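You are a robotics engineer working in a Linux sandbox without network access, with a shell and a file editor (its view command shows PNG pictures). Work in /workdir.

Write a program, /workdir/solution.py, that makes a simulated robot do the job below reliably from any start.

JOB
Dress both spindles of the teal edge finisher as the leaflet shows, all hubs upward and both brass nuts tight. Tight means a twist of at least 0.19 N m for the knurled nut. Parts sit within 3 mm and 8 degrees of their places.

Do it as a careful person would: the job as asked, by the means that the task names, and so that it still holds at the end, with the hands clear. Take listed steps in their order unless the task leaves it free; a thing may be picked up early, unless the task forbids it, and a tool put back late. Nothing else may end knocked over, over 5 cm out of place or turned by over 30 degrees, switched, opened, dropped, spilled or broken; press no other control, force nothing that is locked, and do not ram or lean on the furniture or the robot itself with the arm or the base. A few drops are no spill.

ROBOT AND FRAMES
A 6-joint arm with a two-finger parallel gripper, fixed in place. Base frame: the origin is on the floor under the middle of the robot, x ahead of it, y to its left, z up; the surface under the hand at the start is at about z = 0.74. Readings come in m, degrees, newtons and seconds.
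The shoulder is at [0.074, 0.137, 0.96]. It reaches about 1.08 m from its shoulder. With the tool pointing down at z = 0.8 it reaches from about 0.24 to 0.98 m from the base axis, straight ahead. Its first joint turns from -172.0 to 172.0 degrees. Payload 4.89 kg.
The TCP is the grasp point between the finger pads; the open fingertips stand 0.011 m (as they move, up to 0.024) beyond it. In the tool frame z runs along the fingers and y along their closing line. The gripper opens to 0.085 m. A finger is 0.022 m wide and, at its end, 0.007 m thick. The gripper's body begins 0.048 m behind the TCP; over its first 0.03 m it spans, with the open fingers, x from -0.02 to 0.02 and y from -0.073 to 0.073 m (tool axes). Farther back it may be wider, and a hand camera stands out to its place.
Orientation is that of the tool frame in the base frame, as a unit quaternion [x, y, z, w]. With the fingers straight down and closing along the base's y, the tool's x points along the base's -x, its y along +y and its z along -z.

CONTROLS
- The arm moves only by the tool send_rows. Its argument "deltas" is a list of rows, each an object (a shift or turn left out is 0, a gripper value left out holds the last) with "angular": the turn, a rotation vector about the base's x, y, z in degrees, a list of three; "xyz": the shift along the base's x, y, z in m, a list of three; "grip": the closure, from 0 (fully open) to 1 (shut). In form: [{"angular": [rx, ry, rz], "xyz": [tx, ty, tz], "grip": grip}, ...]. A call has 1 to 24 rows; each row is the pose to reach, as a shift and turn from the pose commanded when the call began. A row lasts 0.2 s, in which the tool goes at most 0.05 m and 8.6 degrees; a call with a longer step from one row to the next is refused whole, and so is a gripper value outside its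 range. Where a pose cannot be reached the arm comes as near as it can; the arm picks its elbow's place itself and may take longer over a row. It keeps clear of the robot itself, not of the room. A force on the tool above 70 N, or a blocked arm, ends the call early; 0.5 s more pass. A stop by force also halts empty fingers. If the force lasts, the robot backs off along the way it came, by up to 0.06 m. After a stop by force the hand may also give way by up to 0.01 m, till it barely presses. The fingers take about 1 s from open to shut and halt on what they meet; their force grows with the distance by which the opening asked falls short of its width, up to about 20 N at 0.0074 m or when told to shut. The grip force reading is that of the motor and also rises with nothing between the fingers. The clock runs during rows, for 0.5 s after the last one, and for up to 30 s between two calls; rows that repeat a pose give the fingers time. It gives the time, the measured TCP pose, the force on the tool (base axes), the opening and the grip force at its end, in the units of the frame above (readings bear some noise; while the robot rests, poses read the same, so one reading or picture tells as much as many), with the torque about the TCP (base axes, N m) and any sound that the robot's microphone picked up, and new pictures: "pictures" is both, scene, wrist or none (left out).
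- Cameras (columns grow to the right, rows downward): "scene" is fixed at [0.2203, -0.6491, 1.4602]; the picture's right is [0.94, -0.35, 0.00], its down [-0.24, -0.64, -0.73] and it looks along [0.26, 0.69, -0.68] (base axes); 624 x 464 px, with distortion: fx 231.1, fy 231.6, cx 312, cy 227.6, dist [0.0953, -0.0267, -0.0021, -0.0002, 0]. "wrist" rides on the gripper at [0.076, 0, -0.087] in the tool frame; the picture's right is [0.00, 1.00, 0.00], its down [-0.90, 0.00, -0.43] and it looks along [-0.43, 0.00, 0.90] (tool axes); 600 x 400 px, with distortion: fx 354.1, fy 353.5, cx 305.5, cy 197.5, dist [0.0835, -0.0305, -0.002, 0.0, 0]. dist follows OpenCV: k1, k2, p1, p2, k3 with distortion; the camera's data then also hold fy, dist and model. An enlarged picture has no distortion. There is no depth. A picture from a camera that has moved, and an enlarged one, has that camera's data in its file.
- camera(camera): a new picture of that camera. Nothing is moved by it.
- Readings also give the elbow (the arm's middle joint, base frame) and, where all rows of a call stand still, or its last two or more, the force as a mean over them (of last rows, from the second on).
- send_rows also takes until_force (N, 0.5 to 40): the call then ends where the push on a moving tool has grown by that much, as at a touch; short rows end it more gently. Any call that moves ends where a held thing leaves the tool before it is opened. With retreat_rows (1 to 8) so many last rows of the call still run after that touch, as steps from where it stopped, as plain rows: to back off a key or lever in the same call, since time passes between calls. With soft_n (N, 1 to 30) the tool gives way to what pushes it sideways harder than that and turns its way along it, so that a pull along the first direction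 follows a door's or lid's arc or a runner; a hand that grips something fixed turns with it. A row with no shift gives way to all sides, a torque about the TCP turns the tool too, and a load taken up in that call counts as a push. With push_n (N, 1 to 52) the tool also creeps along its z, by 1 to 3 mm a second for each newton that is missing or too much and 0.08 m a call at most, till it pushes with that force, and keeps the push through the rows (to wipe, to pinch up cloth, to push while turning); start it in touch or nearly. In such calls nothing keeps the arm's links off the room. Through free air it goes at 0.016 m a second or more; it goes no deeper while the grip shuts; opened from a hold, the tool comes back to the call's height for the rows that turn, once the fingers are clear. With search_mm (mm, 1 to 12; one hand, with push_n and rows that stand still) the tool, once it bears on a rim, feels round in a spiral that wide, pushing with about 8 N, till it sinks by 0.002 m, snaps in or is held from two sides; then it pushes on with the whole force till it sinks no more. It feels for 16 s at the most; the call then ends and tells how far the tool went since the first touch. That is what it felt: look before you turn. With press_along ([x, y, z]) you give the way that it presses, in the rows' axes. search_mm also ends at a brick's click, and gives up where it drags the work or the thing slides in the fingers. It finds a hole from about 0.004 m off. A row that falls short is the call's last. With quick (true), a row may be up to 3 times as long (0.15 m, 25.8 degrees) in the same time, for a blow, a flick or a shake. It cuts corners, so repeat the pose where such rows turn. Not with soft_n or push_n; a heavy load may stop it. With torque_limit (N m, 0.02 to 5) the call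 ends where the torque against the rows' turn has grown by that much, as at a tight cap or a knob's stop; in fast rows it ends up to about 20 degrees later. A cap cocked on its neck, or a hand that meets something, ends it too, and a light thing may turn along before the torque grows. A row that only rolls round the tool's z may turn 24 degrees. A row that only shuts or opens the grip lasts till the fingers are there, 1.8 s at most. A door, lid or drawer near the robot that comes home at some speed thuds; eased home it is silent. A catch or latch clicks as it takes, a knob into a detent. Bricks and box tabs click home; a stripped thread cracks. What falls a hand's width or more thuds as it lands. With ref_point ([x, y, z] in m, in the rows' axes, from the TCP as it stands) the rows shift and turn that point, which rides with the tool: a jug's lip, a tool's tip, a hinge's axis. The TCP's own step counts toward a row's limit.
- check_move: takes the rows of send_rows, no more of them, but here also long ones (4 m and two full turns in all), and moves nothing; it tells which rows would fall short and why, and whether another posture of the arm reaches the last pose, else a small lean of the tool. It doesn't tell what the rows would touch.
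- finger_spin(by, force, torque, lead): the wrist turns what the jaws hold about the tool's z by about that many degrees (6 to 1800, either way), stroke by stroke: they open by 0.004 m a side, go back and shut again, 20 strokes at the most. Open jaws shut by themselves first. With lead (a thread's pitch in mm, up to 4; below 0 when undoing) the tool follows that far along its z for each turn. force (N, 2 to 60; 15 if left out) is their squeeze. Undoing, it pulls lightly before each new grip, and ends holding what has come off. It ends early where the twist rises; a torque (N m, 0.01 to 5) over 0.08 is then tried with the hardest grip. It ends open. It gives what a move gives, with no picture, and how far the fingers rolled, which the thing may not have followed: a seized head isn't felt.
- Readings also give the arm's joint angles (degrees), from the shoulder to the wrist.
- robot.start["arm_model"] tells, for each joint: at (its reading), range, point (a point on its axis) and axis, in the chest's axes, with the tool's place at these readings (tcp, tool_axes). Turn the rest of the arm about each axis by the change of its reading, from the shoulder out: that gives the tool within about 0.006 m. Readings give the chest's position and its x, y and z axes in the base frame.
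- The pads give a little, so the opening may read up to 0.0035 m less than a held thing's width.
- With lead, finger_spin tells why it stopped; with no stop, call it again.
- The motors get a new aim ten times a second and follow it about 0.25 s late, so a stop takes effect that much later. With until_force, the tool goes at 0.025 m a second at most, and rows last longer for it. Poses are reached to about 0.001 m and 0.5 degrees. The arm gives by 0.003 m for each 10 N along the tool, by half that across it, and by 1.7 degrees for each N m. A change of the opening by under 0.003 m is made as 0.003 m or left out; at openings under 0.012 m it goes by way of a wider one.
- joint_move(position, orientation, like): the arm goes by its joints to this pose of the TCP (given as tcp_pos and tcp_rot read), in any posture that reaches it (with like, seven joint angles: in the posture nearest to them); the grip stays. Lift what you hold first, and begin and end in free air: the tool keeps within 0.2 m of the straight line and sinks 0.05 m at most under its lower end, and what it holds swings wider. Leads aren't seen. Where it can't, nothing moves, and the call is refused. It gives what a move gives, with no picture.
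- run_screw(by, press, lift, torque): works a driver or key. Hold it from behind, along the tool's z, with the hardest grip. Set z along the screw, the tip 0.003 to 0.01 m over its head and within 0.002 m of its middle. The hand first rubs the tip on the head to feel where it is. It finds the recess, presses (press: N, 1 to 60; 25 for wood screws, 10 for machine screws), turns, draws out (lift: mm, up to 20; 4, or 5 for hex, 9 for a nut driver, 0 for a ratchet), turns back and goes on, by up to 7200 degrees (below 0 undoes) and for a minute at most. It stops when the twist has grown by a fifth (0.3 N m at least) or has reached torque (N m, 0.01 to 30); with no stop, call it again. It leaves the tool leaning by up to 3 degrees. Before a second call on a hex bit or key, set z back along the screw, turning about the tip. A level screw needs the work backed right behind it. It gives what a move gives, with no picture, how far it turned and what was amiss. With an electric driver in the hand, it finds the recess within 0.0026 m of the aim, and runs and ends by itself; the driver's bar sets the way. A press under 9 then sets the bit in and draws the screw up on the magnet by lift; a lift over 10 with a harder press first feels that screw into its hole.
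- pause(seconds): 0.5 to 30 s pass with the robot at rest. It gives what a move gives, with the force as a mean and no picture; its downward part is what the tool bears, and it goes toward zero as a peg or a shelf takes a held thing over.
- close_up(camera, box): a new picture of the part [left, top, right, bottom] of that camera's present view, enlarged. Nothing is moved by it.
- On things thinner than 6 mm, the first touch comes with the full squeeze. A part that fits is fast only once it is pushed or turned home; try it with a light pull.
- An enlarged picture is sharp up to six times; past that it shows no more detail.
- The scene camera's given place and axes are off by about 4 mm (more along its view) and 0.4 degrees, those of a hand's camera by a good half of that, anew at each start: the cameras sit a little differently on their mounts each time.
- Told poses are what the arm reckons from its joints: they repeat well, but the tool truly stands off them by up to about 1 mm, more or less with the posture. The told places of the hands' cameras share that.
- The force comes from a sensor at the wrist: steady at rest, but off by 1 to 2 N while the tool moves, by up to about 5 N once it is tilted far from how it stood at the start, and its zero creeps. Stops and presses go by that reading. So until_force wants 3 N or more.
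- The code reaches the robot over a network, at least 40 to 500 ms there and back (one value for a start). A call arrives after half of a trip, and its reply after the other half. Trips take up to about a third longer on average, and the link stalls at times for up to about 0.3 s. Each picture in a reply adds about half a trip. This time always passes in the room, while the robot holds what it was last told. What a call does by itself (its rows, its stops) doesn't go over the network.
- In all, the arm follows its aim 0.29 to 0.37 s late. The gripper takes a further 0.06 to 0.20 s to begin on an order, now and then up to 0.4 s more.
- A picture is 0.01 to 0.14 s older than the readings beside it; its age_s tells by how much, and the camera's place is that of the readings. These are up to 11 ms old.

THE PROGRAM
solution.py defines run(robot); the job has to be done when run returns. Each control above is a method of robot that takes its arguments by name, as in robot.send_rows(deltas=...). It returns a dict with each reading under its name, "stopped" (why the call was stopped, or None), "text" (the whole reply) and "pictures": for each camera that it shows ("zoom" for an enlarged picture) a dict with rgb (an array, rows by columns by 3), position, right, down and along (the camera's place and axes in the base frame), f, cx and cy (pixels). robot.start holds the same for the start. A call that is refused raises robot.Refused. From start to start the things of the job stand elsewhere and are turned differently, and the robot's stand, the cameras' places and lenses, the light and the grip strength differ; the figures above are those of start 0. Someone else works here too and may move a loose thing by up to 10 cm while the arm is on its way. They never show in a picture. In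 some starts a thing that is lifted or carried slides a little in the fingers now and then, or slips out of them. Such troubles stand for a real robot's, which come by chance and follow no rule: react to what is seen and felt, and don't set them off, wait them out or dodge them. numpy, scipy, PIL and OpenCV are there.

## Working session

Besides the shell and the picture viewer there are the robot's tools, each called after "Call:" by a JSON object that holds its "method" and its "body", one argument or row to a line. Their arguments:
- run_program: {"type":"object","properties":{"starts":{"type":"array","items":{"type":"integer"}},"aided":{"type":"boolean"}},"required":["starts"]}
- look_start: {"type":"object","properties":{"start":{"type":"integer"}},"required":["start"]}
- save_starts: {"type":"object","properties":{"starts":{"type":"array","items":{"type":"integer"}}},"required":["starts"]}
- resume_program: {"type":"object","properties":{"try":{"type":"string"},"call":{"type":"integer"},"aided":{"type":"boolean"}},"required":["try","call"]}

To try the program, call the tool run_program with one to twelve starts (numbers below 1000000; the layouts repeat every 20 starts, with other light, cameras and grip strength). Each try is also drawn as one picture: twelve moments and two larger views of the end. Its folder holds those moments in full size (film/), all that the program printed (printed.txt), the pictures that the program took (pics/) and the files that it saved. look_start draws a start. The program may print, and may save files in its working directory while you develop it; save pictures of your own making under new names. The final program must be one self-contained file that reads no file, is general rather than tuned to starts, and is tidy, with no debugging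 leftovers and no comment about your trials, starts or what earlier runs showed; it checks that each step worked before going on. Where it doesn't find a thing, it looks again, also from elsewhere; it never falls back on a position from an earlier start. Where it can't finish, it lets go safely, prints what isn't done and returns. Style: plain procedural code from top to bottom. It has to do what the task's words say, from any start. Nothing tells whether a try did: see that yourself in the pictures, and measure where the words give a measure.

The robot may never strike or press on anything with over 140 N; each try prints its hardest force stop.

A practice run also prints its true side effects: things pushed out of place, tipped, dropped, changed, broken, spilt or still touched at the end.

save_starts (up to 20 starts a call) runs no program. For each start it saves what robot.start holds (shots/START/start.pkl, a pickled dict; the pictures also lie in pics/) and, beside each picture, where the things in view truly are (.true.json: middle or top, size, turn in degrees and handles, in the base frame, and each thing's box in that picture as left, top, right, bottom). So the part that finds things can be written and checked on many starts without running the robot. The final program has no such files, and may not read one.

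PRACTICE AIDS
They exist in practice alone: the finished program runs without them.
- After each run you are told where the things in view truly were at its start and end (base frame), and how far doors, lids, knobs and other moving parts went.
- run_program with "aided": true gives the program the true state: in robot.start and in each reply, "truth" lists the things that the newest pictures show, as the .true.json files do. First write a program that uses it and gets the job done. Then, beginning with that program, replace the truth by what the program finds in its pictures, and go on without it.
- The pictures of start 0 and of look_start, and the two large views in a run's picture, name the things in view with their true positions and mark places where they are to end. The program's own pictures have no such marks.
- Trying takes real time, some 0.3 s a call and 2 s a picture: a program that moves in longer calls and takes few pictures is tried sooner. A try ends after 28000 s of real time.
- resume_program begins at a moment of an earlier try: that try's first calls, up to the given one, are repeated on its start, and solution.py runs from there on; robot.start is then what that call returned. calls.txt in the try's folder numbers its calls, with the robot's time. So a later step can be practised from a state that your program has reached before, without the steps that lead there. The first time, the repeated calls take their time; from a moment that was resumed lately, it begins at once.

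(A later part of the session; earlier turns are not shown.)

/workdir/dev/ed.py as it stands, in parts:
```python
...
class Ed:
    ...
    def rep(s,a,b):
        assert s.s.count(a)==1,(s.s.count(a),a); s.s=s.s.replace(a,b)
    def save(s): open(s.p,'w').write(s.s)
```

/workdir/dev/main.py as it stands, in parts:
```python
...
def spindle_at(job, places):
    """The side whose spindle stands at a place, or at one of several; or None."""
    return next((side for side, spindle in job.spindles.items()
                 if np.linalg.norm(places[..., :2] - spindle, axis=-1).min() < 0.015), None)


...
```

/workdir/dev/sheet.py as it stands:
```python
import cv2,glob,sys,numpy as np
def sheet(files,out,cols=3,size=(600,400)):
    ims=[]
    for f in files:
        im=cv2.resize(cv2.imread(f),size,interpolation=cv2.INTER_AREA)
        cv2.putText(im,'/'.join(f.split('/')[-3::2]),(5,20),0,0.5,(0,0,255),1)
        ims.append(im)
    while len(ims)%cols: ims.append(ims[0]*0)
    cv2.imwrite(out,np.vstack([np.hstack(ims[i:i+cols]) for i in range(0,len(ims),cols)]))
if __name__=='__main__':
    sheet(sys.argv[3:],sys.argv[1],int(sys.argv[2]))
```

```bash
cd /workdir; cat dev/hooks.py; echo ------; cat runs/043_start5118/printed.txt | head -60; echo -----; grep -n "" runs/043_start5118/log.txt | tail -90
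```

```text
# ---- development hooks
import time as _time, pickle as _pickle, traceback as _tb
_N=[0]; _TRUTH=[None]; _ALL=[]
import builtins as _b
def print(*a):
    t=' '.join(map(str,a))
    if 'left the tool' in t and t.startswith('Trying'): _b.print(f'<{_N[0]}>SLIP',end=' ')
    elif t.endswith(': dropped'): pass
    elif t.startswith(('Trying','While','Looking','Stopped','Not done','Both','Traceback')): _b.print(f'<{_N[0]}>',t.split(' (the readings')[0].split('; the commanded')[0][-300:].replace('Trying again: ','').replace('Trying: ',''))
    _ALL.append(t)
def _f(v):
    if isinstance(v,np.ndarray): return str(np.round(v,4).tolist())
    if isinstance(v,(float,np.floating)): return f'{v:.4f}'
    if isinstance(v,(tuple,list)): return '('+', '.join(_f(x) for x in v)+')'
    if isinstance(v,SimpleNamespace): return '{'+', '.join(f'{k}={_f(x)}' for k,x in vars(v).items() if k in('kind','xy','score','floor','drop','spin','axis','settled','misses'))+'}'
    return str(v)
def _trace(name,args=True):
    g=globals()[name]
    def w(*a,**k):
        r=g(*a,**k)
        print(f'  [{_N[0]}] {name}',_f([x for x in a if isinstance(x,str)]) if args else '','->',_f(r))
        return r
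    globals()[name]=w
for _n in ('fit_outline','plan_grasp','free_spots','height_on_spindle','measure_held','find_part'): _trace(_n)
_trace('best_outline'); _trace('measure_flat'); _trace('measure_fallen'); _trace('fit_pose')
class _Robot:
    def __init__(s,r): s.r=r; s.start=r.start; s.Refused=r.Refused
    def __getattr__(s,n):
        def call(**k):
            _N[0]+=1
            r=getattr(s.r,n)(**k)
            if r.get('truth') and n in('camera','close_up'):
                _TRUTH[0]=r['truth']
                if n=='close_up': print(f'  [{_N[0]}] truth',[(t['name'],t['centre'],t['yaw'],t['tilt']) for t in r['truth'] if 'centre' in t and t['name']!='leaflet'][:4])
            if n=='finger_spin': print(f'  [{_N[0]}] spin',' | '.join(l for l in r['text'].split('\n') if not l.startswith(('joint','elbow','chest','tcp_rot'))))
            elif n=='send_rows' and (r['stopped'] or r.get('sound') or 'until_force' in k or 'grip' in k['deltas'][0]):
                print(f"  [{_N[0]}] t={r['t']} p={r['tcp_pos']} F={r['contact_force']} T={r['wrist_torque']} w={r['gripper_width']} g={r['grasp_force']}",(r['stopped'] or '').replace("the force on the tool changed by as much as was asked; the commanded pose now lies on the row's line, as far along as the tool got",'TOUCH'),r.get('sound') or '')
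            return r
        return call
_dress=dress
def dress(job,kind,side):
    _pickle.dump({k:v for k,v in vars(job).items() if k not in('robot','camera','reading','first_pictures')},open(f'job_{_N[0]}.pkl','wb'))
    print('=====',kind,side,'t',job.reading['t'],'call',_N[0]); return _dress(job,kind,side)
_gb=get_bearings
def get_bearings(job):
    _gb(job)
    print('table',_f(job.table),'spindles',_f(list(job.spindles.values())),'facing',_f(job.facing),'err',_f(job.camera_error),'bounds',_f(job.bounds))
    for e in job.loose: print('   ',_f(e))
    _pickle.dump({k:v for k,v in vars(job).items() if k not in('robot','camera','reading','first_pictures')},open('job.pkl','wb'))
_run=run
def run(robot):
    try: _run(_Robot(robot))
    except Exception: print(_tb.format_exc())
    open('log.txt','w').write('\n'.join(_ALL))
------
<64> DROPPED flange wheel (0.751, -0.107, 0.756, 25)
<128> the flange could not be taken where it lay
<175> DROPPED flange top (0.709, -0.032, 0.797, 0) (0.667, 0.075, 0.809, 0)
<218>SLIP <292> DROPPED bristle wheel spindle (0.667, 0.075, 0.831, 0)
<317> DROPPED burnisher spindle (0.667, 0.075, 0.86, 0)
<342> DROPPED cotton wheel spindle (0.667, -0.075, 0.83, 0)
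<367> DROPPED felt wheel spindle (0.667, -0.076, 0.857, 0)
<391> DROPPED spacer edge (0.697, -0.269, 0.746, 180)
<463> DROPPED nut edge (0.631, -0.228, 0.748, 180)
<501>SLIP <566>SLIP <617> the grip shut on nothing
<649> the nut is stuck
<701> DROPPED nut edge (0.667, 0.075, 0.882, 0) (0.462, 0.031, 0.748, 0)
<758> Both spindles are dressed and both nuts are tight.
-----
534:  [640] truth [('steel flange', [0.667, -0.075, 0.809], -152.0, 0), ('bristle wheel', [0.667, 0.075, 0.831], -152.0, 0), ('grooved burnisher', [0.667, 0.075, 0.86], -151.0, 0), ('steel flange', [0.667, 0.075, 0.809], -91.0, 0)]
535:  [642] truth [('steel flange', [0.667, -0.075, 0.809], -152.0, 0), ('bristle wheel', [0.667, 0.075, 0.831], -152.0, 0), ('grooved burnisher', [0.667, 0.075, 0.86], -151.0, 0), ('steel flange', [0.667, 0.075, 0.809], -91.0, 0)]
536:  [642] fit_pose (nut) -> (0.6564, [0.5721, -0.3169, 0.7463], [0.0058, -0.0046, -1.0])
537:  [642] measure_fallen () -> True
538:  [642] find_part (nut) -> {kind=nut, xy=[0.5721, -0.3169], floor=0.7396, axis=[-0.0, -0.0, -1.0], spin=0, score=0.8833, settled=False, misses=0}
539:  [642] plan_grasp () -> (282.5000, ([0.5604, -0.3155, 0.7639, -6.7509, 56.0, 0.0], 0.0340, 0.0460, 0.0040, [0.0, 0.0], (-62.0000, 0), False))
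540:  [644] t=1494.8 p=[0.5607, -0.3156, 0.9647] F=[-2.8, -3.3, 0.1] T=[0.24, -0.18, 0.45] w=0.0461 g=0.0  
541:  [645] t=1500.4 p=[0.5605, -0.3153, 0.8473] F=[-3.4, -2.6, -0.6] T=[0.17, -0.3, 0.4] w=0.0461 g=0.1  
542:  [646] t=1504.7 p=[0.5603, -0.3149, 0.7642] F=[-3.1, -3.4, 1.0] T=[0.26, -0.1, 0.46] w=0.0461 g=0.1  
543:  [648] t=1507.5 p=[0.5608, -0.3146, 0.7661] F=[-4.3, -1.7, -1.3] T=[0.14, -0.39, 0.35] w=0.0336 g=32.1  
544:  [649] t=1508.4 p=[0.5605, -0.3151, 0.7643] F=[-3.3, -2.5, -0.8] T=[0.16, -0.23, 0.36] w=0.0336 g=31.6 stopped in row 1: TOUCH 
545:Trying again: the nut is stuck
546:  [651] t=1511.7 p=[0.5604, -0.3155, 0.7656] F=[-3.2, -3.6, -0.1] T=[0.26, -0.24, 0.5] w=0.0473 g=0.0  
547:  [654] t=1518.9 p=[0.6369, -0.0719, 0.9647] F=[-0.7, 0.3, 0.4] T=[-0.03, -0.09, 0.01] w=0.0852 g=0.0  
548:  [655] truth [('steel flange', [0.667, -0.075, 0.809], -152.0, 0), ('bristle wheel', [0.667, 0.075, 0.831], -152.0, 0), ('grooved burnisher', [0.667, 0.075, 0.86], -151.0, 0), ('steel flange', [0.667, 0.075, 0.809], -91.0, 0)]
549:  [655] best_outline () -> ([0.666, -0.0753, 0.8956, 0.0, 0.0, 0.0], 0.4863)
550:  [655] height_on_spindle (nut, right) -> None
551:  [657] t=1522.6 p=[0.5721, -0.3168, 0.9642] F=[-0.5, 0.1, 0.3] T=[0.0, -0.05, 0.01] w=0.0852 g=0.0  
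552:  [660] truth [('steel flange', [0.667, -0.075, 0.809], -152.0, 0), ('bristle wheel', [0.667, 0.075, 0.831], -152.0, 0), ('grooved burnisher', [0.667, 0.075, 0.86], -151.0, 0), ('steel flange', [0.667, 0.075, 0.809], -91.0, 0)]
553:  [662] truth [('steel flange', [0.667, -0.075, 0.809], -152.0, 0), ('bristle wheel', [0.667, 0.075, 0.831], -152.0, 0), ('grooved burnisher', [0.667, 0.075, 0.86], -151.0, 0), ('steel flange', [0.667, 0.075, 0.809], -91.0, 0)]
554:  [664] truth [('steel flange', [0.667, -0.075, 0.809], -152.0, 0), ('bristle wheel', [0.667, 0.075, 0.831], -152.0, 0), ('grooved burnisher', [0.667, 0.075, 0.86], -151.0, 0), ('steel flange', [0.667, 0.075, 0.809], -91.0, 0)]
555:  [664] fit_pose (nut) -> (0.6582, [0.5723, -0.3168, 0.7467], [-0.0186, 0.0063, -0.9998])
556:  [664] measure_fallen () -> True
557:  [664] find_part (nut) -> {kind=nut, xy=[0.5723, -0.3168], floor=0.7396, axis=[-0.0, -0.0, -1.0], spin=0, score=0.8833, settled=False, misses=0}
558:  [664] plan_grasp () -> (284.5000, ([0.5608, -0.3195, 0.7639, 13.2686, 56.0, 0.0], 0.0340, 0.0460, 0.0040, [0.0, 0.0], (-62.0000, 0), False))
559:  [666] t=1549.3 p=[0.5609, -0.3195, 0.9647] F=[-2.6, -1.6, 0.7] T=[0.09, -0.1, 0.14] w=0.0461 g=0.1  
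560:  [667] t=1554.9 p=[0.5615, -0.3195, 0.8476] F=[-2.2, -2.0, 1.0] T=[0.11, -0.03, 0.21] w=0.0461 g=0.1  
561:  [668] t=1559.4 p=[0.5613, -0.3194, 0.7647] F=[-2.9, -1.5, 1.2] T=[0.11, -0.05, 0.13] w=0.0461 g=0.1 stopped in row 18: TOUCH 
562:  [670] t=1562.0 p=[0.5613, -0.3194, 0.7649] F=[-2.5, -1.7, 1.0] T=[0.12, -0.07, 0.18] w=0.0341 g=31.5  
563:  [671] t=1563.5 p=[0.5616, -0.3193, 0.7749] F=[-3.1, -2.0, -0.8] T=[0.14, -0.2, 0.16] w=0.0341 g=31.9  
564:  [672] free_spots () -> ([0.574, -0.302], [0.542, -0.228], [0.648, -0.27], [0.516, -0.358], [0.502, -0.158])
565:  [675] t=1578.7 p=[0.5926, -0.3118, 0.7604] F=[1.1, 3.9, 3.3] T=[-0.44, -0.23, 0.51] w=0.0341 g=31.6 stopped in row 23: TOUCH 
566:  [676] t=1579.9 p=[0.5926, -0.3118, 0.7604] F=[1.4, 3.5, 3.0] T=[-0.4, -0.23, 0.49] w=0.0468 g=0.2  
567:  [679] t=1587.0 p=[0.5743, -0.3015, 0.9647] F=[-0.9, -0.2, -0.5] T=[0.05, -0.11, 0.01] w=0.0847 g=0.1  
568:  [682] truth [('steel flange', [0.667, -0.075, 0.809], -152.0, 0), ('bristle wheel', [0.667, 0.075, 0.831], -152.0, 0), ('grooved burnisher', [0.667, 0.075, 0.86], -151.0, 0), ('steel flange', [0.667, 0.075, 0.809], -91.0, 0)]
569:  [684] truth [('steel flange', [0.667, -0.075, 0.809], -152.0, 0), ('bristle wheel', [0.667, 0.075, 0.831], -152.0, 0), ('grooved burnisher', [0.667, 0.075, 0.86], -151.0, 0), ('steel flange', [0.667, 0.075, 0.809], -91.0, 0)]
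570:  [686] truth [('steel flange', [0.667, -0.075, 0.809], -152.0, 0), ('bristle wheel', [0.667, 0.075, 0.831], -152.0, 0), ('grooved burnisher', [0.667, 0.075, 0.86], -151.0, 0), ('steel flange', [0.667, 0.075, 0.809], -91.0, 0)]
571:  [686] fit_pose (nut) -> (0.7352, [0.5917, -0.3152, 0.7462], [0.0165, -0.0274, 0.9995])
572:  [686] measure_fallen () -> True
573:  [686] find_part (nut) -> {kind=nut, xy=[0.5917, -0.3152], floor=0.7396, axis=[0.0, 0.0, 1.0], spin=0, score=1.0000, settled=False, misses=0}
574:  [686] plan_grasp () -> (0.0000, ([0.5917, -0.3152, 0.7662, -30.6549, 0.0, 0.0], 0.0340, 0.0460, 0.0080, [0.0, 0.0], (0.0000, 0), True))
575:  [688] t=1614.1 p=[0.5926, -0.3149, 0.9649] F=[-1.1, -0.3, -0.1] T=[0.06, -0.15, -0.01] w=0.0461 g=0.0  
576:  [689] t=1619.7 p=[0.5927, -0.3153, 0.8458] F=[-0.9, -0.6, 0.1] T=[0.1, -0.11, 0.01] w=0.0461 g=0.1  
577:  [690] t=1623.8 p=[0.5926, -0.315, 0.7667] F=[-0.3, -0.1, -0.1] T=[0.03, -0.02, 0.02] w=0.0461 g=0.2  
578:  [691] truth [('steel flange', [0.667, -0.075, 0.809], -152.0, 0), ('bristle wheel', [0.667, 0.075, 0.831], -152.0, 0), ('grooved burnisher', [0.667, 0.075, 0.86], -151.0, 0), ('steel flange', [0.667, 0.075, 0.809], -91.0, 0)]
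579:  [691] fit_outline () -> ([0.5919, -0.3154, 0.7556, 0.0, 0.0, 0.0], 1.0000)
580:  [691] measure_flat () -> True
581:  [693] t=1626.7 p=[0.5914, -0.3152, 0.767] F=[-0.9, 0.0, 0.6] T=[0.03, -0.11, 0.01] w=0.0336 g=31.6  
582:  [694] t=1628.3 p=[0.592, -0.3155, 0.7767] F=[-0.7, -0.5, -0.8] T=[0.09, -0.08, -0.02] w=0.0336 g=32.1  
583:  [697] t=1634.8 p=[0.5984, 0.0316, 0.9646] F=[0.0, -0.6, -0.7] T=[0.1, 0.0, 0.01] w=0.0336 g=32.1  
584:  [698] t=1636.2 p=[0.5984, 0.0316, 0.9646] F=[-0.2, -0.8, 0.5] T=[0.11, -0.02, 0.0] w=0.0468 g=0.0  
585:  [700] t=1640.5 p=[0.5984, 0.0316, 0.9646] F=[-0.3, -0.6, -0.1] T=[0.09, -0.04, 0.0] w=0.0847 g=0.1  
586:Trying: DROPPED nut edge (0.667, 0.075, 0.882, 0) (0.462, 0.031, 0.748, 0)
587:Trying again: dropped
588:  [703] t=1643.0 p=[0.5984, 0.0316, 0.9646] F=[-0.2, -0.5, -0.1] T=[0.08, -0.03, 0.0] w=0.0847 g=0.1  
589:  [705] t=1645.7 p=[0.6371, -0.072, 0.9646] F=[-0.3, 0.1, -0.1] T=[-0.01, -0.02, 0.0] w=0.0847 g=0.0  
590:  [706] truth [('steel flange', [0.667, -0.075, 0.809], -152.0, 0), ('bristle wheel', [0.667, 0.075, 0.831], -152.0, 0), ('grooved burnisher', [0.667, 0.075, 0.86], -151.0, 0), ('steel flange', [0.667, 0.075, 0.809], -91.0, 0)]
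591:  [706] best_outline () -> ([0.666, -0.075, 0.8956, 0.0, 0.0, 0.0], 0.3895)
592:  [706] height_on_spindle (nut, right) -> None
593:  [707] t=1647.2 p=[0.6371, -0.072, 0.9646] F=[-0.5, 0.1, 0.0] T=[-0.01, -0.05, 0.01] w=0.0847 g=0.0  
594:  [728] t=1684.7 p=[0.4606, 0.0314, 0.9646] F=[0.0, -0.6, -0.1] T=[0.11, 0.01, 0.01] w=0.0847 g=0.2  
595:  [731] truth [('steel flange', [0.667, -0.075, 0.809], -152.0, 0), ('bristle wheel', [0.667, 0.075, 0.831], -152.0, 0), ('grooved burnisher', [0.667, 0.075, 0.86], -151.0, 0), ('steel flange', [0.667, 0.075, 0.809], -91.0, 0)]
596:  [733] truth [('steel flange', [0.667, -0.075, 0.809], -152.0, 0), ('bristle wheel', [0.667, 0.075, 0.831], -152.0, 0), ('grooved burnisher', [0.667, 0.075, 0.86], -151.0, 0), ('steel flange', [0.667, 0.075, 0.809], -91.0, 0)]
597:  [735] truth [('steel flange', [0.667, -0.075, 0.809], -152.0, 0), ('bristle wheel', [0.667, 0.075, 0.831], -152.0, 0), ('grooved burnisher', [0.667, 0.075, 0.86], -151.0, 0), ('steel flange', [0.667, 0.075, 0.809], -91.0, 0)]
598:  [735] fit_pose (nut) -> (0.7204, [0.4606, 0.0308, 0.7462], [0.035, -0.0176, 0.9992])
599:  [735] measure_fallen () -> True
600:  [735] find_part (nut) -> {kind=nut, xy=[0.4606, 0.0308], floor=0.7396, axis=[0.0, 0.0, 1.0], spin=0, score=0.8876, settled=False, misses=0}
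601:  [735] plan_grasp () -> (0.0000, ([0.4606, 0.0308, 0.7662, 4.3907, 0.0, 0.0], 0.0340, 0.0460, 0.0080, [0.0, 0.0], (0.0000, 0), True))
602:  [737] t=1711.5 p=[0.4611, 0.0309, 0.9646] F=[-0.2, -0.6, -0.5] T=[0.11, -0.02, 0.0] w=0.0461 g=0.0  
603:  [738] t=1717.1 p=[0.4613, 0.0304, 0.8458] F=[-0.5, -0.3, 0.4] T=[0.06, -0.06, 0.01] w=0.0461 g=0.0  
604:  [739] t=1721.3 p=[0.4609, 0.0308, 0.7666] F=[-0.1, -0.6, -0.2] T=[0.09, 0.0, 0.02] w=0.0461 g=0.0  
605:  [740] truth [('steel flange', [0.667, -0.075, 0.809], -152.0, 0), ('bristle wheel', [0.667, 0.075, 0.831], -152.0, 0), ('grooved burnisher', [0.667, 0.075, 0.86], -151.0, 0), ('steel flange', [0.667, 0.075, 0.809], -91.0, 0)]
606:  [740] fit_outline () -> ([0.4611, 0.0306, 0.7556, 0.0, 0.0, 0.0], 1.0000)
607:  [740] measure_flat () -> True
608:  [742] t=1724.4 p=[0.461, 0.0308, 0.7668] F=[-0.2, -0.3, 0.1] T=[0.04, 0.01, 0.01] w=0.0341 g=31.8  
609:  [743] t=1726.0 p=[0.461, 0.0306, 0.7767] F=[-0.3, 0.0, -1.6] T=[0.02, -0.04, -0.01] w=0.0341 g=31.9  
610:  [746] truth [('steel flange', [0.667, -0.075, 0.809], -152.0, 0), ('bristle wheel', [0.667, 0.075, 0.831], -152.0, 0), ('grooved burnisher', [0.667, 0.075, 0.86], -151.0, 0), ('steel flange', [0.667, 0.075, 0.809], -91.0, 0)]
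611:  [746] best_outline () -> ([0.6665, -0.0751, 0.9535, -7.0906, 0.0, 0.0], 0.8028)
612:  [746] fit_outline () -> ([0.6669, -0.0751, 0.9531, -7.0906, -0.0356, 0.0], 0.9667)
613:  [746] measure_held () -> [0.6669, -0.0751, 0.9531, -7.0906, -0.0356, 0.0]
614:  [748] t=1736.6 p=[0.6669, -0.0753, 0.9186] F=[-0.2, -0.3, 0.3] T=[0.08, -0.02, 0.02] w=0.0341 g=31.6 stopped in row 18: TOUCH 
615:  [749] t=1738.0 p=[0.6669, -0.0753, 0.9186] F=[-0.4, -0.7, 0.0] T=[0.11, -0.05, 0.01] w=0.0468 g=0.1  
616:  [751] spin t: 1805.8 | tcp_pos: [0.6674, -0.0756, 0.9137] | contact_force: [0.0, 0.5, 0.4] | mean force: [0.09, 0.75, 0.37] | wrist_torque: [-0.06, 0.02, 0.0] | gripper_width: 0.0509 | grasp_force: 0.1 | fingers rolled: 1060.0 | strokes: 7
617:  [752] spin t: 1870.2 | tcp_pos: [0.6674, -0.0752, 0.9122] | contact_force: [-0.5, -0.2, 0.5] | mean force: [-0.22, -0.5, 0.23] | wrist_torque: [0.04, -0.05, -0.01] | gripper_width: 0.0509 | grasp_force: 0.0 | fingers rolled: 900.0 | strokes: 6
618:  [753] spin t: 1905.4 | tcp_pos: [0.6673, -0.0753, 0.9118] | contact_force: [0.2, -0.6, 0.6] | mean force: [0.4, -0.5, 0.42] | wrist_torque: [0.1, 0.05, -0.02] | gripper_width: 0.0509 | grasp_force: 0.0 | fingers rolled: 182.0 | strokes: 4 | stopped: the twist at the wrist rose to the torque asked for
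619:  [756] t=1911.4 p=[0.6366, -0.0717, 0.9651] F=[0.5, -0.1, 0.2] T=[0.02, 0.09, -0.01] w=0.0847 g=0.0  
620:  [757] truth [('steel flange', [0.667, -0.075, 0.809], -152.0, 0), ('bristle wheel', [0.667, 0.075, 0.831], -152.0, 0), ('grooved burnisher', [0.667, 0.075, 0.86], -151.0, 0), ('steel flange', [0.667, 0.075, 0.809], -91.0, 0)]
621:  [757] best_outline () -> ([0.666, -0.0754, 0.8986, 0.0, 0.0, 0.0], 0.8915)
622:  [757] height_on_spindle (nut, right) -> 0.8826
623:Both spindles are dressed and both nuts are tight.
```

```bash
cd /workdir; grep -v "truth" runs/043_start5118/log.txt | awk '/===== nut right/{f=1} f' | cut -c1-260 | head -64
```

```text
===== nut right t 1462.5 call 633
  [635] t=1467.0 p=[0.5708, -0.3182, 0.9649] F=[0.3, 0.0, 0.4] T=[0.02, 0.08, 0.01] w=0.0847 g=0.0  
  [642] fit_pose (nut) -> (0.6564, [0.5721, -0.3169, 0.7463], [0.0058, -0.0046, -1.0])
  [642] measure_fallen () -> True
  [642] find_part (nut) -> {kind=nut, xy=[0.5721, -0.3169], floor=0.7396, axis=[-0.0, -0.0, -1.0], spin=0, score=0.8833, settled=False, misses=0}
  [642] plan_grasp () -> (282.5000, ([0.5604, -0.3155, 0.7639, -6.7509, 56.0, 0.0], 0.0340, 0.0460, 0.0040, [0.0, 0.0], (-62.0000, 0), False))
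  [644] t=1494.8 p=[0.5607, -0.3156, 0.9647] F=[-2.8, -3.3, 0.1] T=[0.24, -0.18, 0.45] w=0.0461 g=0.0  
  [645] t=1500.4 p=[0.5605, -0.3153, 0.8473] F=[-3.4, -2.6, -0.6] T=[0.17, -0.3, 0.4] w=0.0461 g=0.1  
  [646] t=1504.7 p=[0.5603, -0.3149, 0.7642] F=[-3.1, -3.4, 1.0] T=[0.26, -0.1, 0.46] w=0.0461 g=0.1  
  [648] t=1507.5 p=[0.5608, -0.3146, 0.7661] F=[-4.3, -1.7, -1.3] T=[0.14, -0.39, 0.35] w=0.0336 g=32.1  
  [649] t=1508.4 p=[0.5605, -0.3151, 0.7643] F=[-3.3, -2.5, -0.8] T=[0.16, -0.23, 0.36] w=0.0336 g=31.6 stopped in row 1: TOUCH 
Trying again: the nut is stuck
  [651] t=1511.7 p=[0.5604, -0.3155, 0.7656] F=[-3.2, -3.6, -0.1] T=[0.26, -0.24, 0.5] w=0.0473 g=0.0  
  [654] t=1518.9 p=[0.6369, -0.0719, 0.9647] F=[-0.7, 0.3, 0.4] T=[-0.03, -0.09, 0.01] w=0.0852 g=0.0  
  [655] best_outline () -> ([0.666, -0.0753, 0.8956, 0.0, 0.0, 0.0], 0.4863)
  [655] height_on_spindle (nut, right) -> None
  [657] t=1522.6 p=[0.5721, -0.3168, 0.9642] F=[-0.5, 0.1, 0.3] T=[0.0, -0.05, 0.01] w=0.0852 g=0.0  
  [664] fit_pose (nut) -> (0.6582, [0.5723, -0.3168, 0.7467], [-0.0186, 0.0063, -0.9998])
  [664] measure_fallen () -> True
  [664] find_part (nut) -> {kind=nut, xy=[0.5723, -0.3168], floor=0.7396, axis=[-0.0, -0.0, -1.0], spin=0, score=0.8833, settled=False, misses=0}
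  [664] plan_grasp () -> (284.5000, ([0.5608, -0.3195, 0.7639, 13.2686, 56.0, 0.0], 0.0340, 0.0460, 0.0040, [0.0, 0.0], (-62.0000, 0), False))
  [666] t=1549.3 p=[0.5609, -0.3195, 0.9647] F=[-2.6, -1.6, 0.7] T=[0.09, -0.1, 0.14] w=0.0461 g=0.1  
  [667] t=1554.9 p=[0.5615, -0.3195, 0.8476] F=[-2.2, -2.0, 1.0] T=[0.11, -0.03, 0.21] w=0.0461 g=0.1  
  [668] t=1559.4 p=[0.5613, -0.3194, 0.7647] F=[-2.9, -1.5, 1.2] T=[0.11, -0.05, 0.13] w=0.0461 g=0.1 stopped in row 18: TOUCH 
  [670] t=1562.0 p=[0.5613, -0.3194, 0.7649] F=[-2.5, -1.7, 1.0] T=[0.12, -0.07, 0.18] w=0.0341 g=31.5  
  [671] t=1563.5 p=[0.5616, -0.3193, 0.7749] F=[-3.1, -2.0, -0.8] T=[0.14, -0.2, 0.16] w=0.0341 g=31.9  
  [672] free_spots () -> ([0.574, -0.302], [0.542, -0.228], [0.648, -0.27], [0.516, -0.358], [0.502, -0.158])
  [675] t=1578.7 p=[0.5926, -0.3118, 0.7604] F=[1.1, 3.9, 3.3] T=[-0.44, -0.23, 0.51] w=0.0341 g=31.6 stopped in row 23: TOUCH 
  [676] t=1579.9 p=[0.5926, -0.3118, 0.7604] F=[1.4, 3.5, 3.0] T=[-0.4, -0.23, 0.49] w=0.0468 g=0.2  
  [679] t=1587.0 p=[0.5743, -0.3015, 0.9647] F=[-0.9, -0.2, -0.5] T=[0.05, -0.11, 0.01] w=0.0847 g=0.1  
  [686] fit_pose (nut) -> (0.7352, [0.5917, -0.3152, 0.7462], [0.0165, -0.0274, 0.9995])
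  [686] measure_fallen () -> True
  [686] find_part (nut) -> {kind=nut, xy=[0.5917, -0.3152], floor=0.7396, axis=[0.0, 0.0, 1.0], spin=0, score=1.0000, settled=False, misses=0}
  [686] plan_grasp () -> (0.0000, ([0.5917, -0.3152, 0.7662, -30.6549, 0.0, 0.0], 0.0340, 0.0460, 0.0080, [0.0, 0.0], (0.0000, 0), True))
  [688] t=1614.1 p=[0.5926, -0.3149, 0.9649] F=[-1.1, -0.3, -0.1] T=[0.06, -0.15, -0.01] w=0.0461 g=0.0  
  [689] t=1619.7 p=[0.5927, -0.3153, 0.8458] F=[-0.9, -0.6, 0.1] T=[0.1, -0.11, 0.01] w=0.0461 g=0.1  
  [690] t=1623.8 p=[0.5926, -0.315, 0.7667] F=[-0.3, -0.1, -0.1] T=[0.03, -0.02, 0.02] w=0.0461 g=0.2  
  [691] fit_outline () -> ([0.5919, -0.3154, 0.7556, 0.0, 0.0, 0.0], 1.0000)
  [691] measure_flat () -> True
  [693] t=1626.7 p=[0.5914, -0.3152, 0.767] F=[-0.9, 0.0, 0.6] T=[0.03, -0.11, 0.01] w=0.0336 g=31.6  
  [694] t=1628.3 p=[0.592, -0.3155, 0.7767] F=[-0.7, -0.5, -0.8] T=[0.09, -0.08, -0.02] w=0.0336 g=32.1  
  [697] t=1634.8 p=[0.5984, 0.0316, 0.9646] F=[0.0, -0.6, -0.7] T=[0.1, 0.0, 0.01] w=0.0336 g=32.1  
  [698] t=1636.2 p=[0.5984, 0.0316, 0.9646] F=[-0.2, -0.8, 0.5] T=[0.11, -0.02, 0.0] w=0.0468 g=0.0  
  [700] t=1640.5 p=[0.5984, 0.0316, 0.9646] F=[-0.3, -0.6, -0.1] T=[0.09, -0.04, 0.0] w=0.0847 g=0.1  
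Trying: DROPPED nut edge (0.667, 0.075, 0.882, 0) (0.462, 0.031, 0.748, 0)
Trying again: dropped
  [703] t=1643.0 p=[0.5984, 0.0316, 0.9646] F=[-0.2, -0.5, -0.1] T=[0.08, -0.03, 0.0] w=0.0847 g=0.1  
  [705] t=1645.7 p=[0.6371, -0.072, 0.9646] F=[-0.3, 0.1, -0.1] T=[-0.01, -0.02, 0.0] w=0.0847 g=0.0  
  [706] best_outline () -> ([0.666, -0.075, 0.8956, 0.0, 0.0, 0.0], 0.3895)
  [706] height_on_spindle (nut, right) -> None
  [707] t=1647.2 p=[0.6371, -0.072, 0.9646] F=[-0.5, 0.1, 0.0] T=[-0.01, -0.05, 0.01] w=0.0847 g=0.0  
  [728] t=1684.7 p=[0.4606, 0.0314, 0.9646] F=[0.0, -0.6, -0.1] T=[0.11, 0.01, 0.01] w=0.0847 g=0.2  
  [735] fit_pose (nut) -> (0.7204, [0.4606, 0.0308, 0.7462], [0.035, -0.0176, 0.9992])
  [735] measure_fallen () -> True
  [735] find_part (nut) -> {kind=nut, xy=[0.4606, 0.0308], floor=0.7396, axis=[0.0, 0.0, 1.0], spin=0, score=0.8876, settled=False, misses=0}
  [735] plan_grasp () -> (0.0000, ([0.4606, 0.0308, 0.7662, 4.3907, 0.0, 0.0], 0.0340, 0.0460, 0.0080, [0.0, 0.0], (0.0000, 0), True))
  [737] t=1711.5 p=[0.4611, 0.0309, 0.9646] F=[-0.2, -0.6, -0.5] T=[0.11, -0.02, 0.0] w=0.0461 g=0.0  
  [738] t=1717.1 p=[0.4613, 0.0304, 0.8458] F=[-0.5, -0.3, 0.4] T=[0.06, -0.06, 0.01] w=0.0461 g=0.0  
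  [739] t=1721.3 p=[0.4609, 0.0308, 0.7666] F=[-0.1, -0.6, -0.2] T=[0.09, 0.0, 0.02] w=0.0461 g=0.0  
  [740] fit_outline () -> ([0.4611, 0.0306, 0.7556, 0.0, 0.0, 0.0], 1.0000)
  [740] measure_flat () -> True
  [742] t=1724.4 p=[0.461, 0.0308, 0.7668] F=[-0.2, -0.3, 0.1] T=[0.04, 0.01, 0.01] w=0.0341 g=31.8  
  [743] t=1726.0 p=[0.461, 0.0306, 0.7767] F=[-0.3, 0.0, -1.6] T=[0.02, -0.04, -0.01] w=0.0341 g=31.9  
  [746] best_outline () -> ([0.6665, -0.0751, 0.9535, -7.0906, 0.0, 0.0], 0.8028)
```

```bash
cd /workdir; cat runs/043_start5109/printed.txt | head -30; grep -v "truth" runs/043_start5109/log.txt | awk '/===== cotton/{f=1} f' | cut -c1-220 | head -60; ls runs/043_start5109/*.pkl; cat dev/resume.py; cat dev/pics.py
```

```text
<63> DROPPED flange wheel (0.582, -0.255, 0.763, 0) (0.582, -0.438, 0.747, 0)
<115> the hand met something on its way down
<146> DROPPED flange edge (0.713, -0.459, 0.747, 180)
<243> DROPPED bristle wheel wheel (0.566, -0.262, 0.77, 19)
<334> DROPPED burnisher edge (0.589, -0.278, 0.763, 156)
<426> DROPPED cotton wheel spindle (0.729, -0.229, 0.9, 57)
<622> no cotton wheel is to be seen
<762> no cotton wheel is to be seen
<767> Stopped: the cotton wheel could not be fitted on the right spindle
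<767> Not done: cotton wheel (right), felt wheel (right), spacer (right), nut (left), nut (right)
===== cotton wheel right t 843.7 call 406
  [406] plan_grasp () -> (0.0000, ([0.7986, -0.3254, 0.7662, -23.7748, 0.0, 0.0], 0.0340, 0.0460, 0.0080, [0.0, 0.0], (0.0000, 0), True))
  [406] plan_grasp () -> (0.0000, ([0.7986, -0.3254, 0.7662, -23.7748, 0.0, 0.0], 0.0340, 0.0460, 0.0080, [0.0, 0.0], (0.0000, 0), True))
  [408] t=847.4 p=[0.5897, -0.2062, 0.9643] F=[-0.2, 0.1, -0.2] T=[-0.01, 0.0, 0.0] w=0.0851 g=0.0  
  [410] fit_outline () -> ([0.5866, -0.2077, 0.7676, 0.0, 0.0, 21.1257], 1.0000)
  [410] measure_flat () -> True
  [410] find_part (cotton wheel) -> {kind=cotton wheel, xy=[0.5866, -0.2077], floor=0.7396, axis=[0.0, 0.0, 1.0], spin=21.1257, score=0.9535, settled=True, misses=0}
  [410] plan_grasp () -> (0.0000, ([0.5866, -0.2077, 0.7806, -21.5239, 0.0, 0.0], 0.0360, 0.0480, 0.0055, [0.0, 0.0], (0.0000, 0), True))
  [412] t=851.1 p=[0.589, -0.2069, 0.9641] F=[-0.1, -0.1, -0.9] T=[0.02, 0.0, -0.01] w=0.0485 g=0.0  
  [413] t=856.6 p=[0.5883, -0.2071, 0.8446] F=[0.1, -0.1, -0.1] T=[0.03, 0.02, 0.0] w=0.0485 g=0.0  
  [414] t=860.1 p=[0.5885, -0.2072, 0.7804] F=[-0.4, 0.2, -0.4] T=[0.0, -0.03, 0.0] w=0.0485 g=0.1  
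  [415] fit_outline () -> ([0.5868, -0.2078, 0.7676, 0.0, 0.0, 21.1236], 1.0000)
  [415] measure_flat () -> True
  [417] t=862.9 p=[0.5867, -0.2073, 0.7804] F=[-0.2, 0.2, -0.1] T=[-0.03, 0.04, -0.02] w=0.036 g=26.0  
  [418] t=864.4 p=[0.587, -0.2072, 0.7898] F=[-0.4, 0.3, -1.4] T=[-0.03, -0.04, -0.01] w=0.036 g=26.2  
  [421] t=869.9 p=[0.7218, -0.2238, 0.9541] F=[-0.1, 0.1, -1.2] T=[0.0, 0.0, 0.02] w=0.036 g=25.5  
  [422] t=871.1 p=[0.7218, -0.2239, 0.9541] F=[-0.1, -0.2, -0.1] T=[0.03, -0.03, -0.02] w=0.0488 g=0.0  
  [425] t=876.4 p=[0.7217, -0.2239, 0.9638] F=[-0.2, 0.1, -0.8] T=[-0.01, -0.02, -0.01] w=0.0848 g=0.0  
Trying: DROPPED cotton wheel spindle (0.729, -0.229, 0.9, 57)
Trying again: dropped
  [428] t=878.5 p=[0.7217, -0.224, 0.9638] F=[-0.2, 0.3, -0.9] T=[-0.03, -0.03, -0.02] w=0.0848 g=0.0  
  [430] t=880.5 p=[0.6902, -0.2137, 0.9646] F=[-0.2, 0.2, -0.4] T=[-0.02, -0.02, 0.01] w=0.0848 g=0.1  
  [431] best_outline () -> ([0.717, -0.2241, 0.9186, 0.0, 0.0, 0.0], 0.0842)
  [431] height_on_spindle (cotton wheel, right) -> None
  [432] t=882.1 p=[0.6902, -0.2137, 0.9646] F=[0.0, 0.4, -0.2] T=[-0.04, 0.01, 0.01] w=0.0848 g=0.1  
  [451] plan_grasp () -> (0.0000, ([0.7997, -0.326, 0.7662, -23.7818, 0.0, 0.0], 0.0340, 0.0460, 0.0080, [0.0, 0.0], (0.0000, 0), True))
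  [451] plan_grasp () -> (0.0000, ([0.7997, -0.326, 0.7662, -23.7818, 0.0, 0.0], 0.0340, 0.0460, 0.0080, [0.0, 0.0], (0.0000, 0), True))
  [453] t=919.9 p=[0.7185, -0.0732, 1.0342] F=[0.1, 0.0, -0.5] T=[0.01, 0.03, -0.01] w=0.0848 g=0.2  
  [460] fit_pose (cotton wheel) -> (0.1536, [0.7277, -0.0909, 0.8742], [-0.1094, 0.2979, -0.9483])
  [460] measure_fallen () -> False
  [462] t=955.0 p=[0.7193, -0.2231, 1.0343] F=[-0.1, 0.1, -0.6] T=[-0.01, 0.01, -0.01] w=0.0848 g=0.1  
  [469] fit_pose (cotton wheel) -> (0.1790, [0.7282, -0.1985, 0.8293], [0.3391, -0.2975, 0.8925])
  [469] measure_fallen () -> False
  [471] t=978.7 p=[0.796, -0.1029, 0.9642] F=[-0.5, -0.4, -0.6] T=[0.07, -0.05, 0.0] w=0.0848 g=0.1  
  [478] fit_pose (cotton wheel) -> (0.1001, [0.77, -0.0866, 0.7989], [0.2423, 0.67, -0.7017])
  [478] measure_fallen () -> False
  [480] t=1003.1 p=[0.7666, -0.3107, 0.9647] F=[0.0, 0.7, -0.5] T=[-0.06, 0.02, 0.0] w=0.0848 g=0.1  
  [487] fit_pose (cotton wheel) -> (0.0965, [0.7787, -0.3252, 0.7867], [-0.1908, 0.7731, 0.6049])
  [487] measure_fallen () -> False
  [489] t=1026.7 p=[0.7661, -0.0075, 0.9641] F=[-0.3, -0.3, -0.6] T=[0.06, -0.04, 0.0] w=0.0848 g=0.1  
  [496] fit_pose (cotton wheel) -> (0.1094, [0.7394, -0.0258, 0.7757], [0.5963, -0.1377, -0.7908])
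  [496] measure_fallen () -> False
  [498] t=1051.4 p=[0.7669, -0.3111, 0.9641] F=[-0.3, 0.3, -0.8] T=[-0.02, -0.02, 0.01] w=0.0848 g=0.0  
  [505] fit_pose (cotton wheel) -> (0.1233, [0.7733, -0.3317, 0.7853], [0.0628, 0.456, 0.8878])
  [505] measure_fallen () -> False
  [507] t=1075.1 p=[0.7311, -0.2372, 0.9643] F=[-0.6, -0.3, -0.4] T=[0.09, -0.09, -0.01] w=0.0848 g=0.1  
  [514] fit_pose (cotton wheel) -> (0.1806, [0.7283, -0.2295, 0.7683], [-0.3135, 0.1604, 0.936])
  [514] measure_fallen () -> False
  [516] t=1098.9 p=[0.7962, -0.1914, 0.9643] F=[-0.6, -0.4, -0.5] T=[0.08, -0.07, -0.01] w=0.0848 g=0.0  
  [523] fit_pose (cotton wheel) -> (0.0605, [0.8179, -0.2169, 0.7647], [-0.4049, 0.102, -0.9086])
  [523] measure_fallen () -> False
  [525] t=1123.3 p=[0.6974, -0.3344, 0.9639] F=[-0.1, 0.3, -0.2] T=[-0.02, -0.01, -0.01] w=0.0848 g=0.1  
  [527] t=1124.9 p=[0.6974, -0.3344, 0.9639] F=[0.0, 0.1, -0.6] T=[0.01, 0.0, -0.01] w=0.0848 g=0.0  
  [548] t=1162.5 p=[0.7191, -0.0733, 1.0344] F=[-0.4, 0.2, -0.4] T=[-0.02, -0.04, 0.01] w=0.0848 g=0.0  
  [555] fit_pose (cotton wheel) -> (0.1515, [0.7327, -0.0972, 0.8746], [0.1398, -0.1936, -0.9711])
  [555] measure_fallen () -> False
  [557] t=1200.0 p=[0.7191, -0.2238, 1.0346] F=[0.0, 0.4, -0.7] T=[-0.03, 0.01, -0.01] w=0.0848 g=0.1  
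  [564] fit_pose (cotton wheel) -> (0.1845, [0.7298, -0.2005, 0.8299], [0.2618, -0.1981, 0.9446])
  [564] measure_fallen () -> False
  [566] t=1226.5 p=[0.7938, -0.105, 0.9644] F=[-0.6, -0.4, -0.4] T=[0.07, -0.09, 0.0] w=0.0848 g=0.0  
runs/043_start5109/job.pkl
runs/043_start5109/job_121.pkl
runs/043_start5109/job_222.pkl
runs/043_start5109/job_315.pkl
runs/043_start5109/job_406.pkl
runs/043_start5109/job_42.pkl

def run(robot):
    R=_Robot(robot)
    job=SimpleNamespace(**_pickle.load(open(_JOB,'rb'))); job.robot=R; job.reading=robot.start; job.held=None; job.carry=CARRY
    try:
        take_over_pose(job)
        job.camera=as_view(R.camera(camera='wrist')['pictures']['wrist'])
        job.camera.position = job.rotation.inv().apply(job.camera.position - job.pose[:3]); job.camera.axes = job.rotation.inv().apply(job.camera.axes)
        import json,glob
        def pic(f):
            c=json.load(open(f.replace('.png','.json'))); c['rgb']=cv2.imread(f)[:,:,::-1].copy(); return c
        job.first_pictures=[pic(f) for f in sorted(glob.glob(_JOB.rsplit('/',1)[0]+'/pics/0??_wrist.png'))[1:10]]
        _prepare(job)
        for _ in range(_STEPS):
            dress(job,*job.to_do[0]); job.to_do.pop(0)
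    except Exception: print(_tb.format_exc())
    open('log.txt','w').write('\n'.join(_ALL))
import glob,sys
def files(d):
    calls=[l.split() for l in open(d+'/calls.txt')]
    out={}
    for name,suffix in (('close_up','zoom'),('camera','wrist')):
        fs=sorted((f for f in glob.glob(f'{d}/pics/*_{suffix}.png') if not f.endswith('000_wrist.png')),key=lambda f:int(f.split('/')[-1].split('_')[0]))
        ns=[int(c[0]) for c in calls if c[-1]==name]
        out.update(zip(ns[len(ns)-len(fs):],fs))
    return out
if __name__=='__main__':
    F=files(glob.glob('runs/'+sys.argv[1]+'*')[0] if not sys.argv[1].startswith('runs') else sys.argv[1]); print(*[F[int(n)] for n in sys.argv[2:]])
```

```bash
cd /workdir; F=$(python3 dev/pics.py runs/043_start5109 431 463 465 467 469); echo $F; python3 dev/sheet.py dev/a.png 3 $F; grep -v "truth" runs/043_start5118/log.txt | awk '/===== nut left/{f=1} f' | cut -c1-260 | grep -n -B14 -A12 "shut on nothing" | head -60
```

```text
runs/043_start5109/pics/481_zoom.png runs/043_start5109/pics/514_wrist.png runs/043_start5109/pics/516_zoom.png runs/043_start5109/pics/518_zoom.png runs/043_start5109/pics/521_zoom.png
78-  [601] find_part (nut) -> {kind=nut, xy=[0.6996, 0.3269], floor=0.7396, axis=[0.0, 0.0, 1.0], spin=0, score=0.8870, settled=False, misses=0}
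79-  [601] plan_grasp () -> (0.0000, ([0.6996, 0.3269, 0.7662, 27.0728, 0.0, 0.0], 0.0340, 0.0460, 0.0080, [0.0, 0.0], (0.0000, 0), True))
80-  [603] t=1238.5 p=[0.6997, 0.3269, 0.9645] F=[-0.3, -1.0, 0.1] T=[0.17, -0.02, 0.0] w=0.0463 g=0.1  
81-  [604] t=1244.1 p=[0.6995, 0.3274, 0.8456] F=[-0.2, -0.2, 0.4] T=[0.05, -0.01, 0.01] w=0.0463 g=0.1  
82-  [605] t=1248.3 p=[0.6991, 0.3268, 0.7664] F=[-1.3, -0.2, 0.2] T=[0.04, -0.16, 0.02] w=0.0463 g=0.0  
83-  [606] fit_outline () -> ([0.6996, 0.3269, 0.7556, 0.0, 0.0, 0.0], 1.0000)
84-  [606] measure_flat () -> True
85-  [608] t=1251.2 p=[0.6995, 0.3275, 0.7666] F=[-0.3, -0.7, 0.2] T=[0.04, -0.05, 0.0] w=0.0341 g=31.6  
86-  [609] t=1252.8 p=[0.7002, 0.3271, 0.7763] F=[-0.8, -0.2, -1.2] T=[0.04, -0.09, -0.01] w=0.0341 g=31.8  
87-  [612] best_outline () -> ([0.6628, 0.0742, 0.9487, 7.0091, 0.0, 0.0], 0.8908)
88-  [612] fit_outline () -> ([0.666, 0.0746, 0.944, 7.0091, -0.089, 0.0], 1.0000)
89-  [612] measure_held () -> [0.666, 0.0746, 0.944, 7.0091, -0.089, 0.0]
90-  [614] t=1263.7 p=[0.6666, 0.0747, 0.9192] F=[-0.8, -1.2, 1.4] T=[0.2, -0.1, 0.01] w=0.0341 g=32.1 stopped in row 18: TOUCH 
91-  [615] t=1264.9 p=[0.6666, 0.0747, 0.9192] F=[-0.4, -0.8, 0.6] T=[0.13, -0.04, 0.02] w=0.0468 g=0.1  
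92:  [617] spin t: 1306.2 | tcp_pos: [0.6667, 0.0736, 0.9217] | contact_force: [-0.4, 0.1, -0.1] | wrist_torque: [0.0, -0.04, 0.0] | gripper_width: 0.0 | grasp_force: 25.5 | fingers rolled: 342.0 | strokes: 4 | stopped: the grip shut on nothing
93:Trying again: the grip shut on nothing
94-  [619] t=1308.8 p=[0.6668, 0.0735, 0.9221] F=[-0.7, 0.4, 0.9] T=[0.02, -0.04, -0.01] w=0.0127 g=0.0  
95-  [622] t=1313.6 p=[0.6373, 0.071, 0.9646] F=[-0.3, -0.1, 0.1] T=[0.04, -0.02, -0.01] w=0.0847 g=0.1  
96-  [623] best_outline () -> ([0.6664, 0.0746, 0.8976, 0.0, 0.0, 0.0], 0.8058)
97-  [623] height_on_spindle (nut, left) -> 0.8816
98-  [625] t=1316.6 p=[0.6671, 0.0745, 0.965] F=[-0.1, -0.6, -0.3] T=[0.09, 0.0, 0.0] w=0.0461 g=0.0  
99-  [626] t=1320.0 p=[0.6668, 0.0748, 0.9085] F=[-0.3, 0.1, 0.5] T=[0.0, -0.02, 0.01] w=0.0461 g=0.0  
100-  [628] spin t: 1387.7 | tcp_pos: [0.6668, 0.0748, 0.9061] | contact_force: [-0.6, -0.6, 0.6] | mean force: [-0.51, 0.0, 0.47] | wrist_torque: [0.11, -0.05, 0.01] | gripper_width: 0.0509 | grasp_force: 0.1 | fingers rolled: 1060.0 | strokes: 7
101-  [629] spin t: 1458.2 | tcp_pos: [0.6668, 0.075, 0.9044] | contact_force: [-0.4, -0.5, 0.8] | mean force: [-0.3, -0.62, 0.36] | wrist_torque: [0.09, -0.04, 0.01] | gripper_width: 0.0509 | grasp_force: 0.0 | fingers rolled: 722.0 | strokes: 7 | stopped: the tw
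102-  [632] t=1462.5 p=[0.6374, 0.0711, 0.9645] F=[-0.9, -0.2, 0.5] T=[0.05, -0.1, 0.01] w=0.0847 g=0.2  
103-  [633] best_outline () -> ([0.6665, 0.0744, 0.8896, 0.0, 0.0, 0.0], 0.8949)
104-  [633] height_on_spindle (nut, left) -> 0.8736
105-===== nut right t 1462.5 call 633
```

View /workdir/dev/a.png

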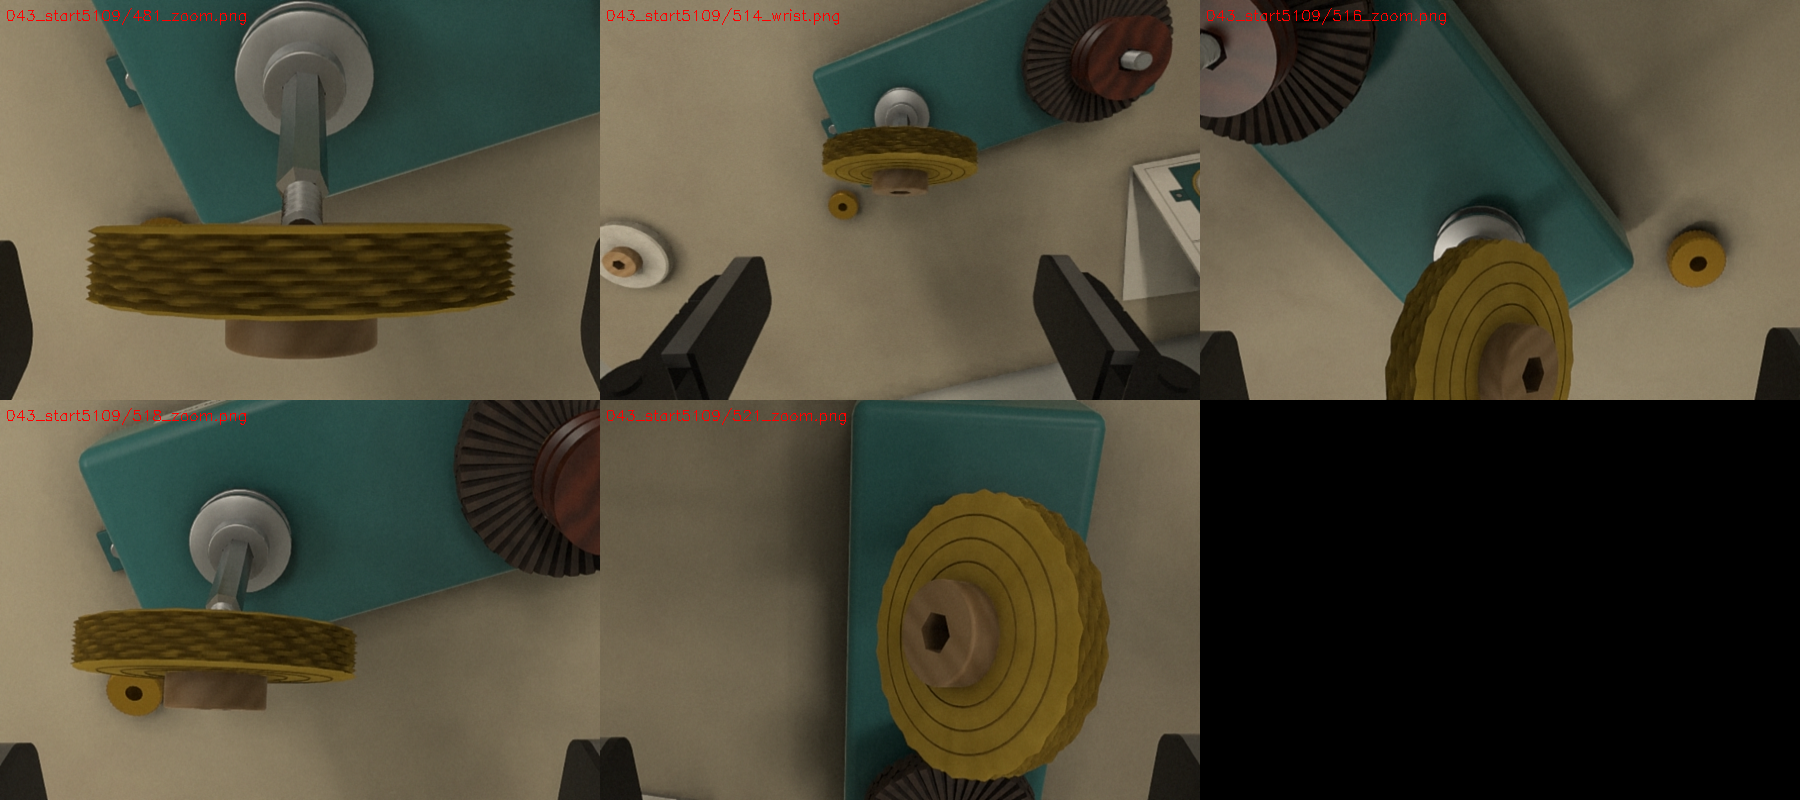

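```bash
cd /workdir; cat dev/ed.py; python3 - <<'E'
import sys; sys.path.insert(0,'dev')
from ed import Ed
e=Ed()
e.rep("""            entry = next((old for old in job.loose
                          if old.kind == kind and np.linalg.norm(old.xy - place[0]) < part.radius + 0.015), None)
""","""            entry = next((old for old in job.loose if old.kind == kind and not spindle_at(job, old.xy)
                          and np.linalg.norm(old.xy - place[0]) < part.radius + 0.015), None)
""")
e.save()
E
sed -n 420,434p runs/043_start5109/calls.txt
(cat dev/main.py dev/hooks.py dev/resume.py; printf "_JOB='/workdir/runs/043_start5109/job_406.pkl'; _STEPS=1\ndef _prepare(job):\n    job.loose=[]; look_around(job,'cotton wheel',0)\n") > solution.py
```

```text
import re
class Ed:
    def __init__(s,p='/workdir/dev/main.py'): s.p=p; s.s=open(p).read()
    def swap(s,name,new):
        i=s.s.index('def '+name+'('); m=re.search(r'\n\n\n(def |# ---)',s.s[i:]); j=i+m.start() if m else len(s.s)
        s.s=s.s[:i]+new.strip('\n')+('' if m else '\n')+s.s[j:]
    def drop(s,name):
        i=s.s.index('def '+name+'('); m=re.search(r'\n\n\n(def |# ---)',s.s[i:]); s.s=s.s[:i]+s.s[i+m.start()+3:]
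    def rep(s,a,b):
        assert s.s.count(a)==1,(s.s.count(a),a); s.s=s.s.replace(a,b)
    def save(s): open(s.p,'w').write(s.s)
420 868.4 s send_rows
421 869.9 s send_rows
422 871.1 s send_rows
423 873.8 s pause
424 874.9 s send_rows
425 876.4 s send_rows
426 876.5 s camera
427 877.6 s pause
428 878.5 s send_rows
429 879.6 s send_rows
430 880.5 s send_rows
431 880.6 s close_up
432 882.1 s send_rows
433 883.8 s send_rows
434 886.5 s send_rows
```

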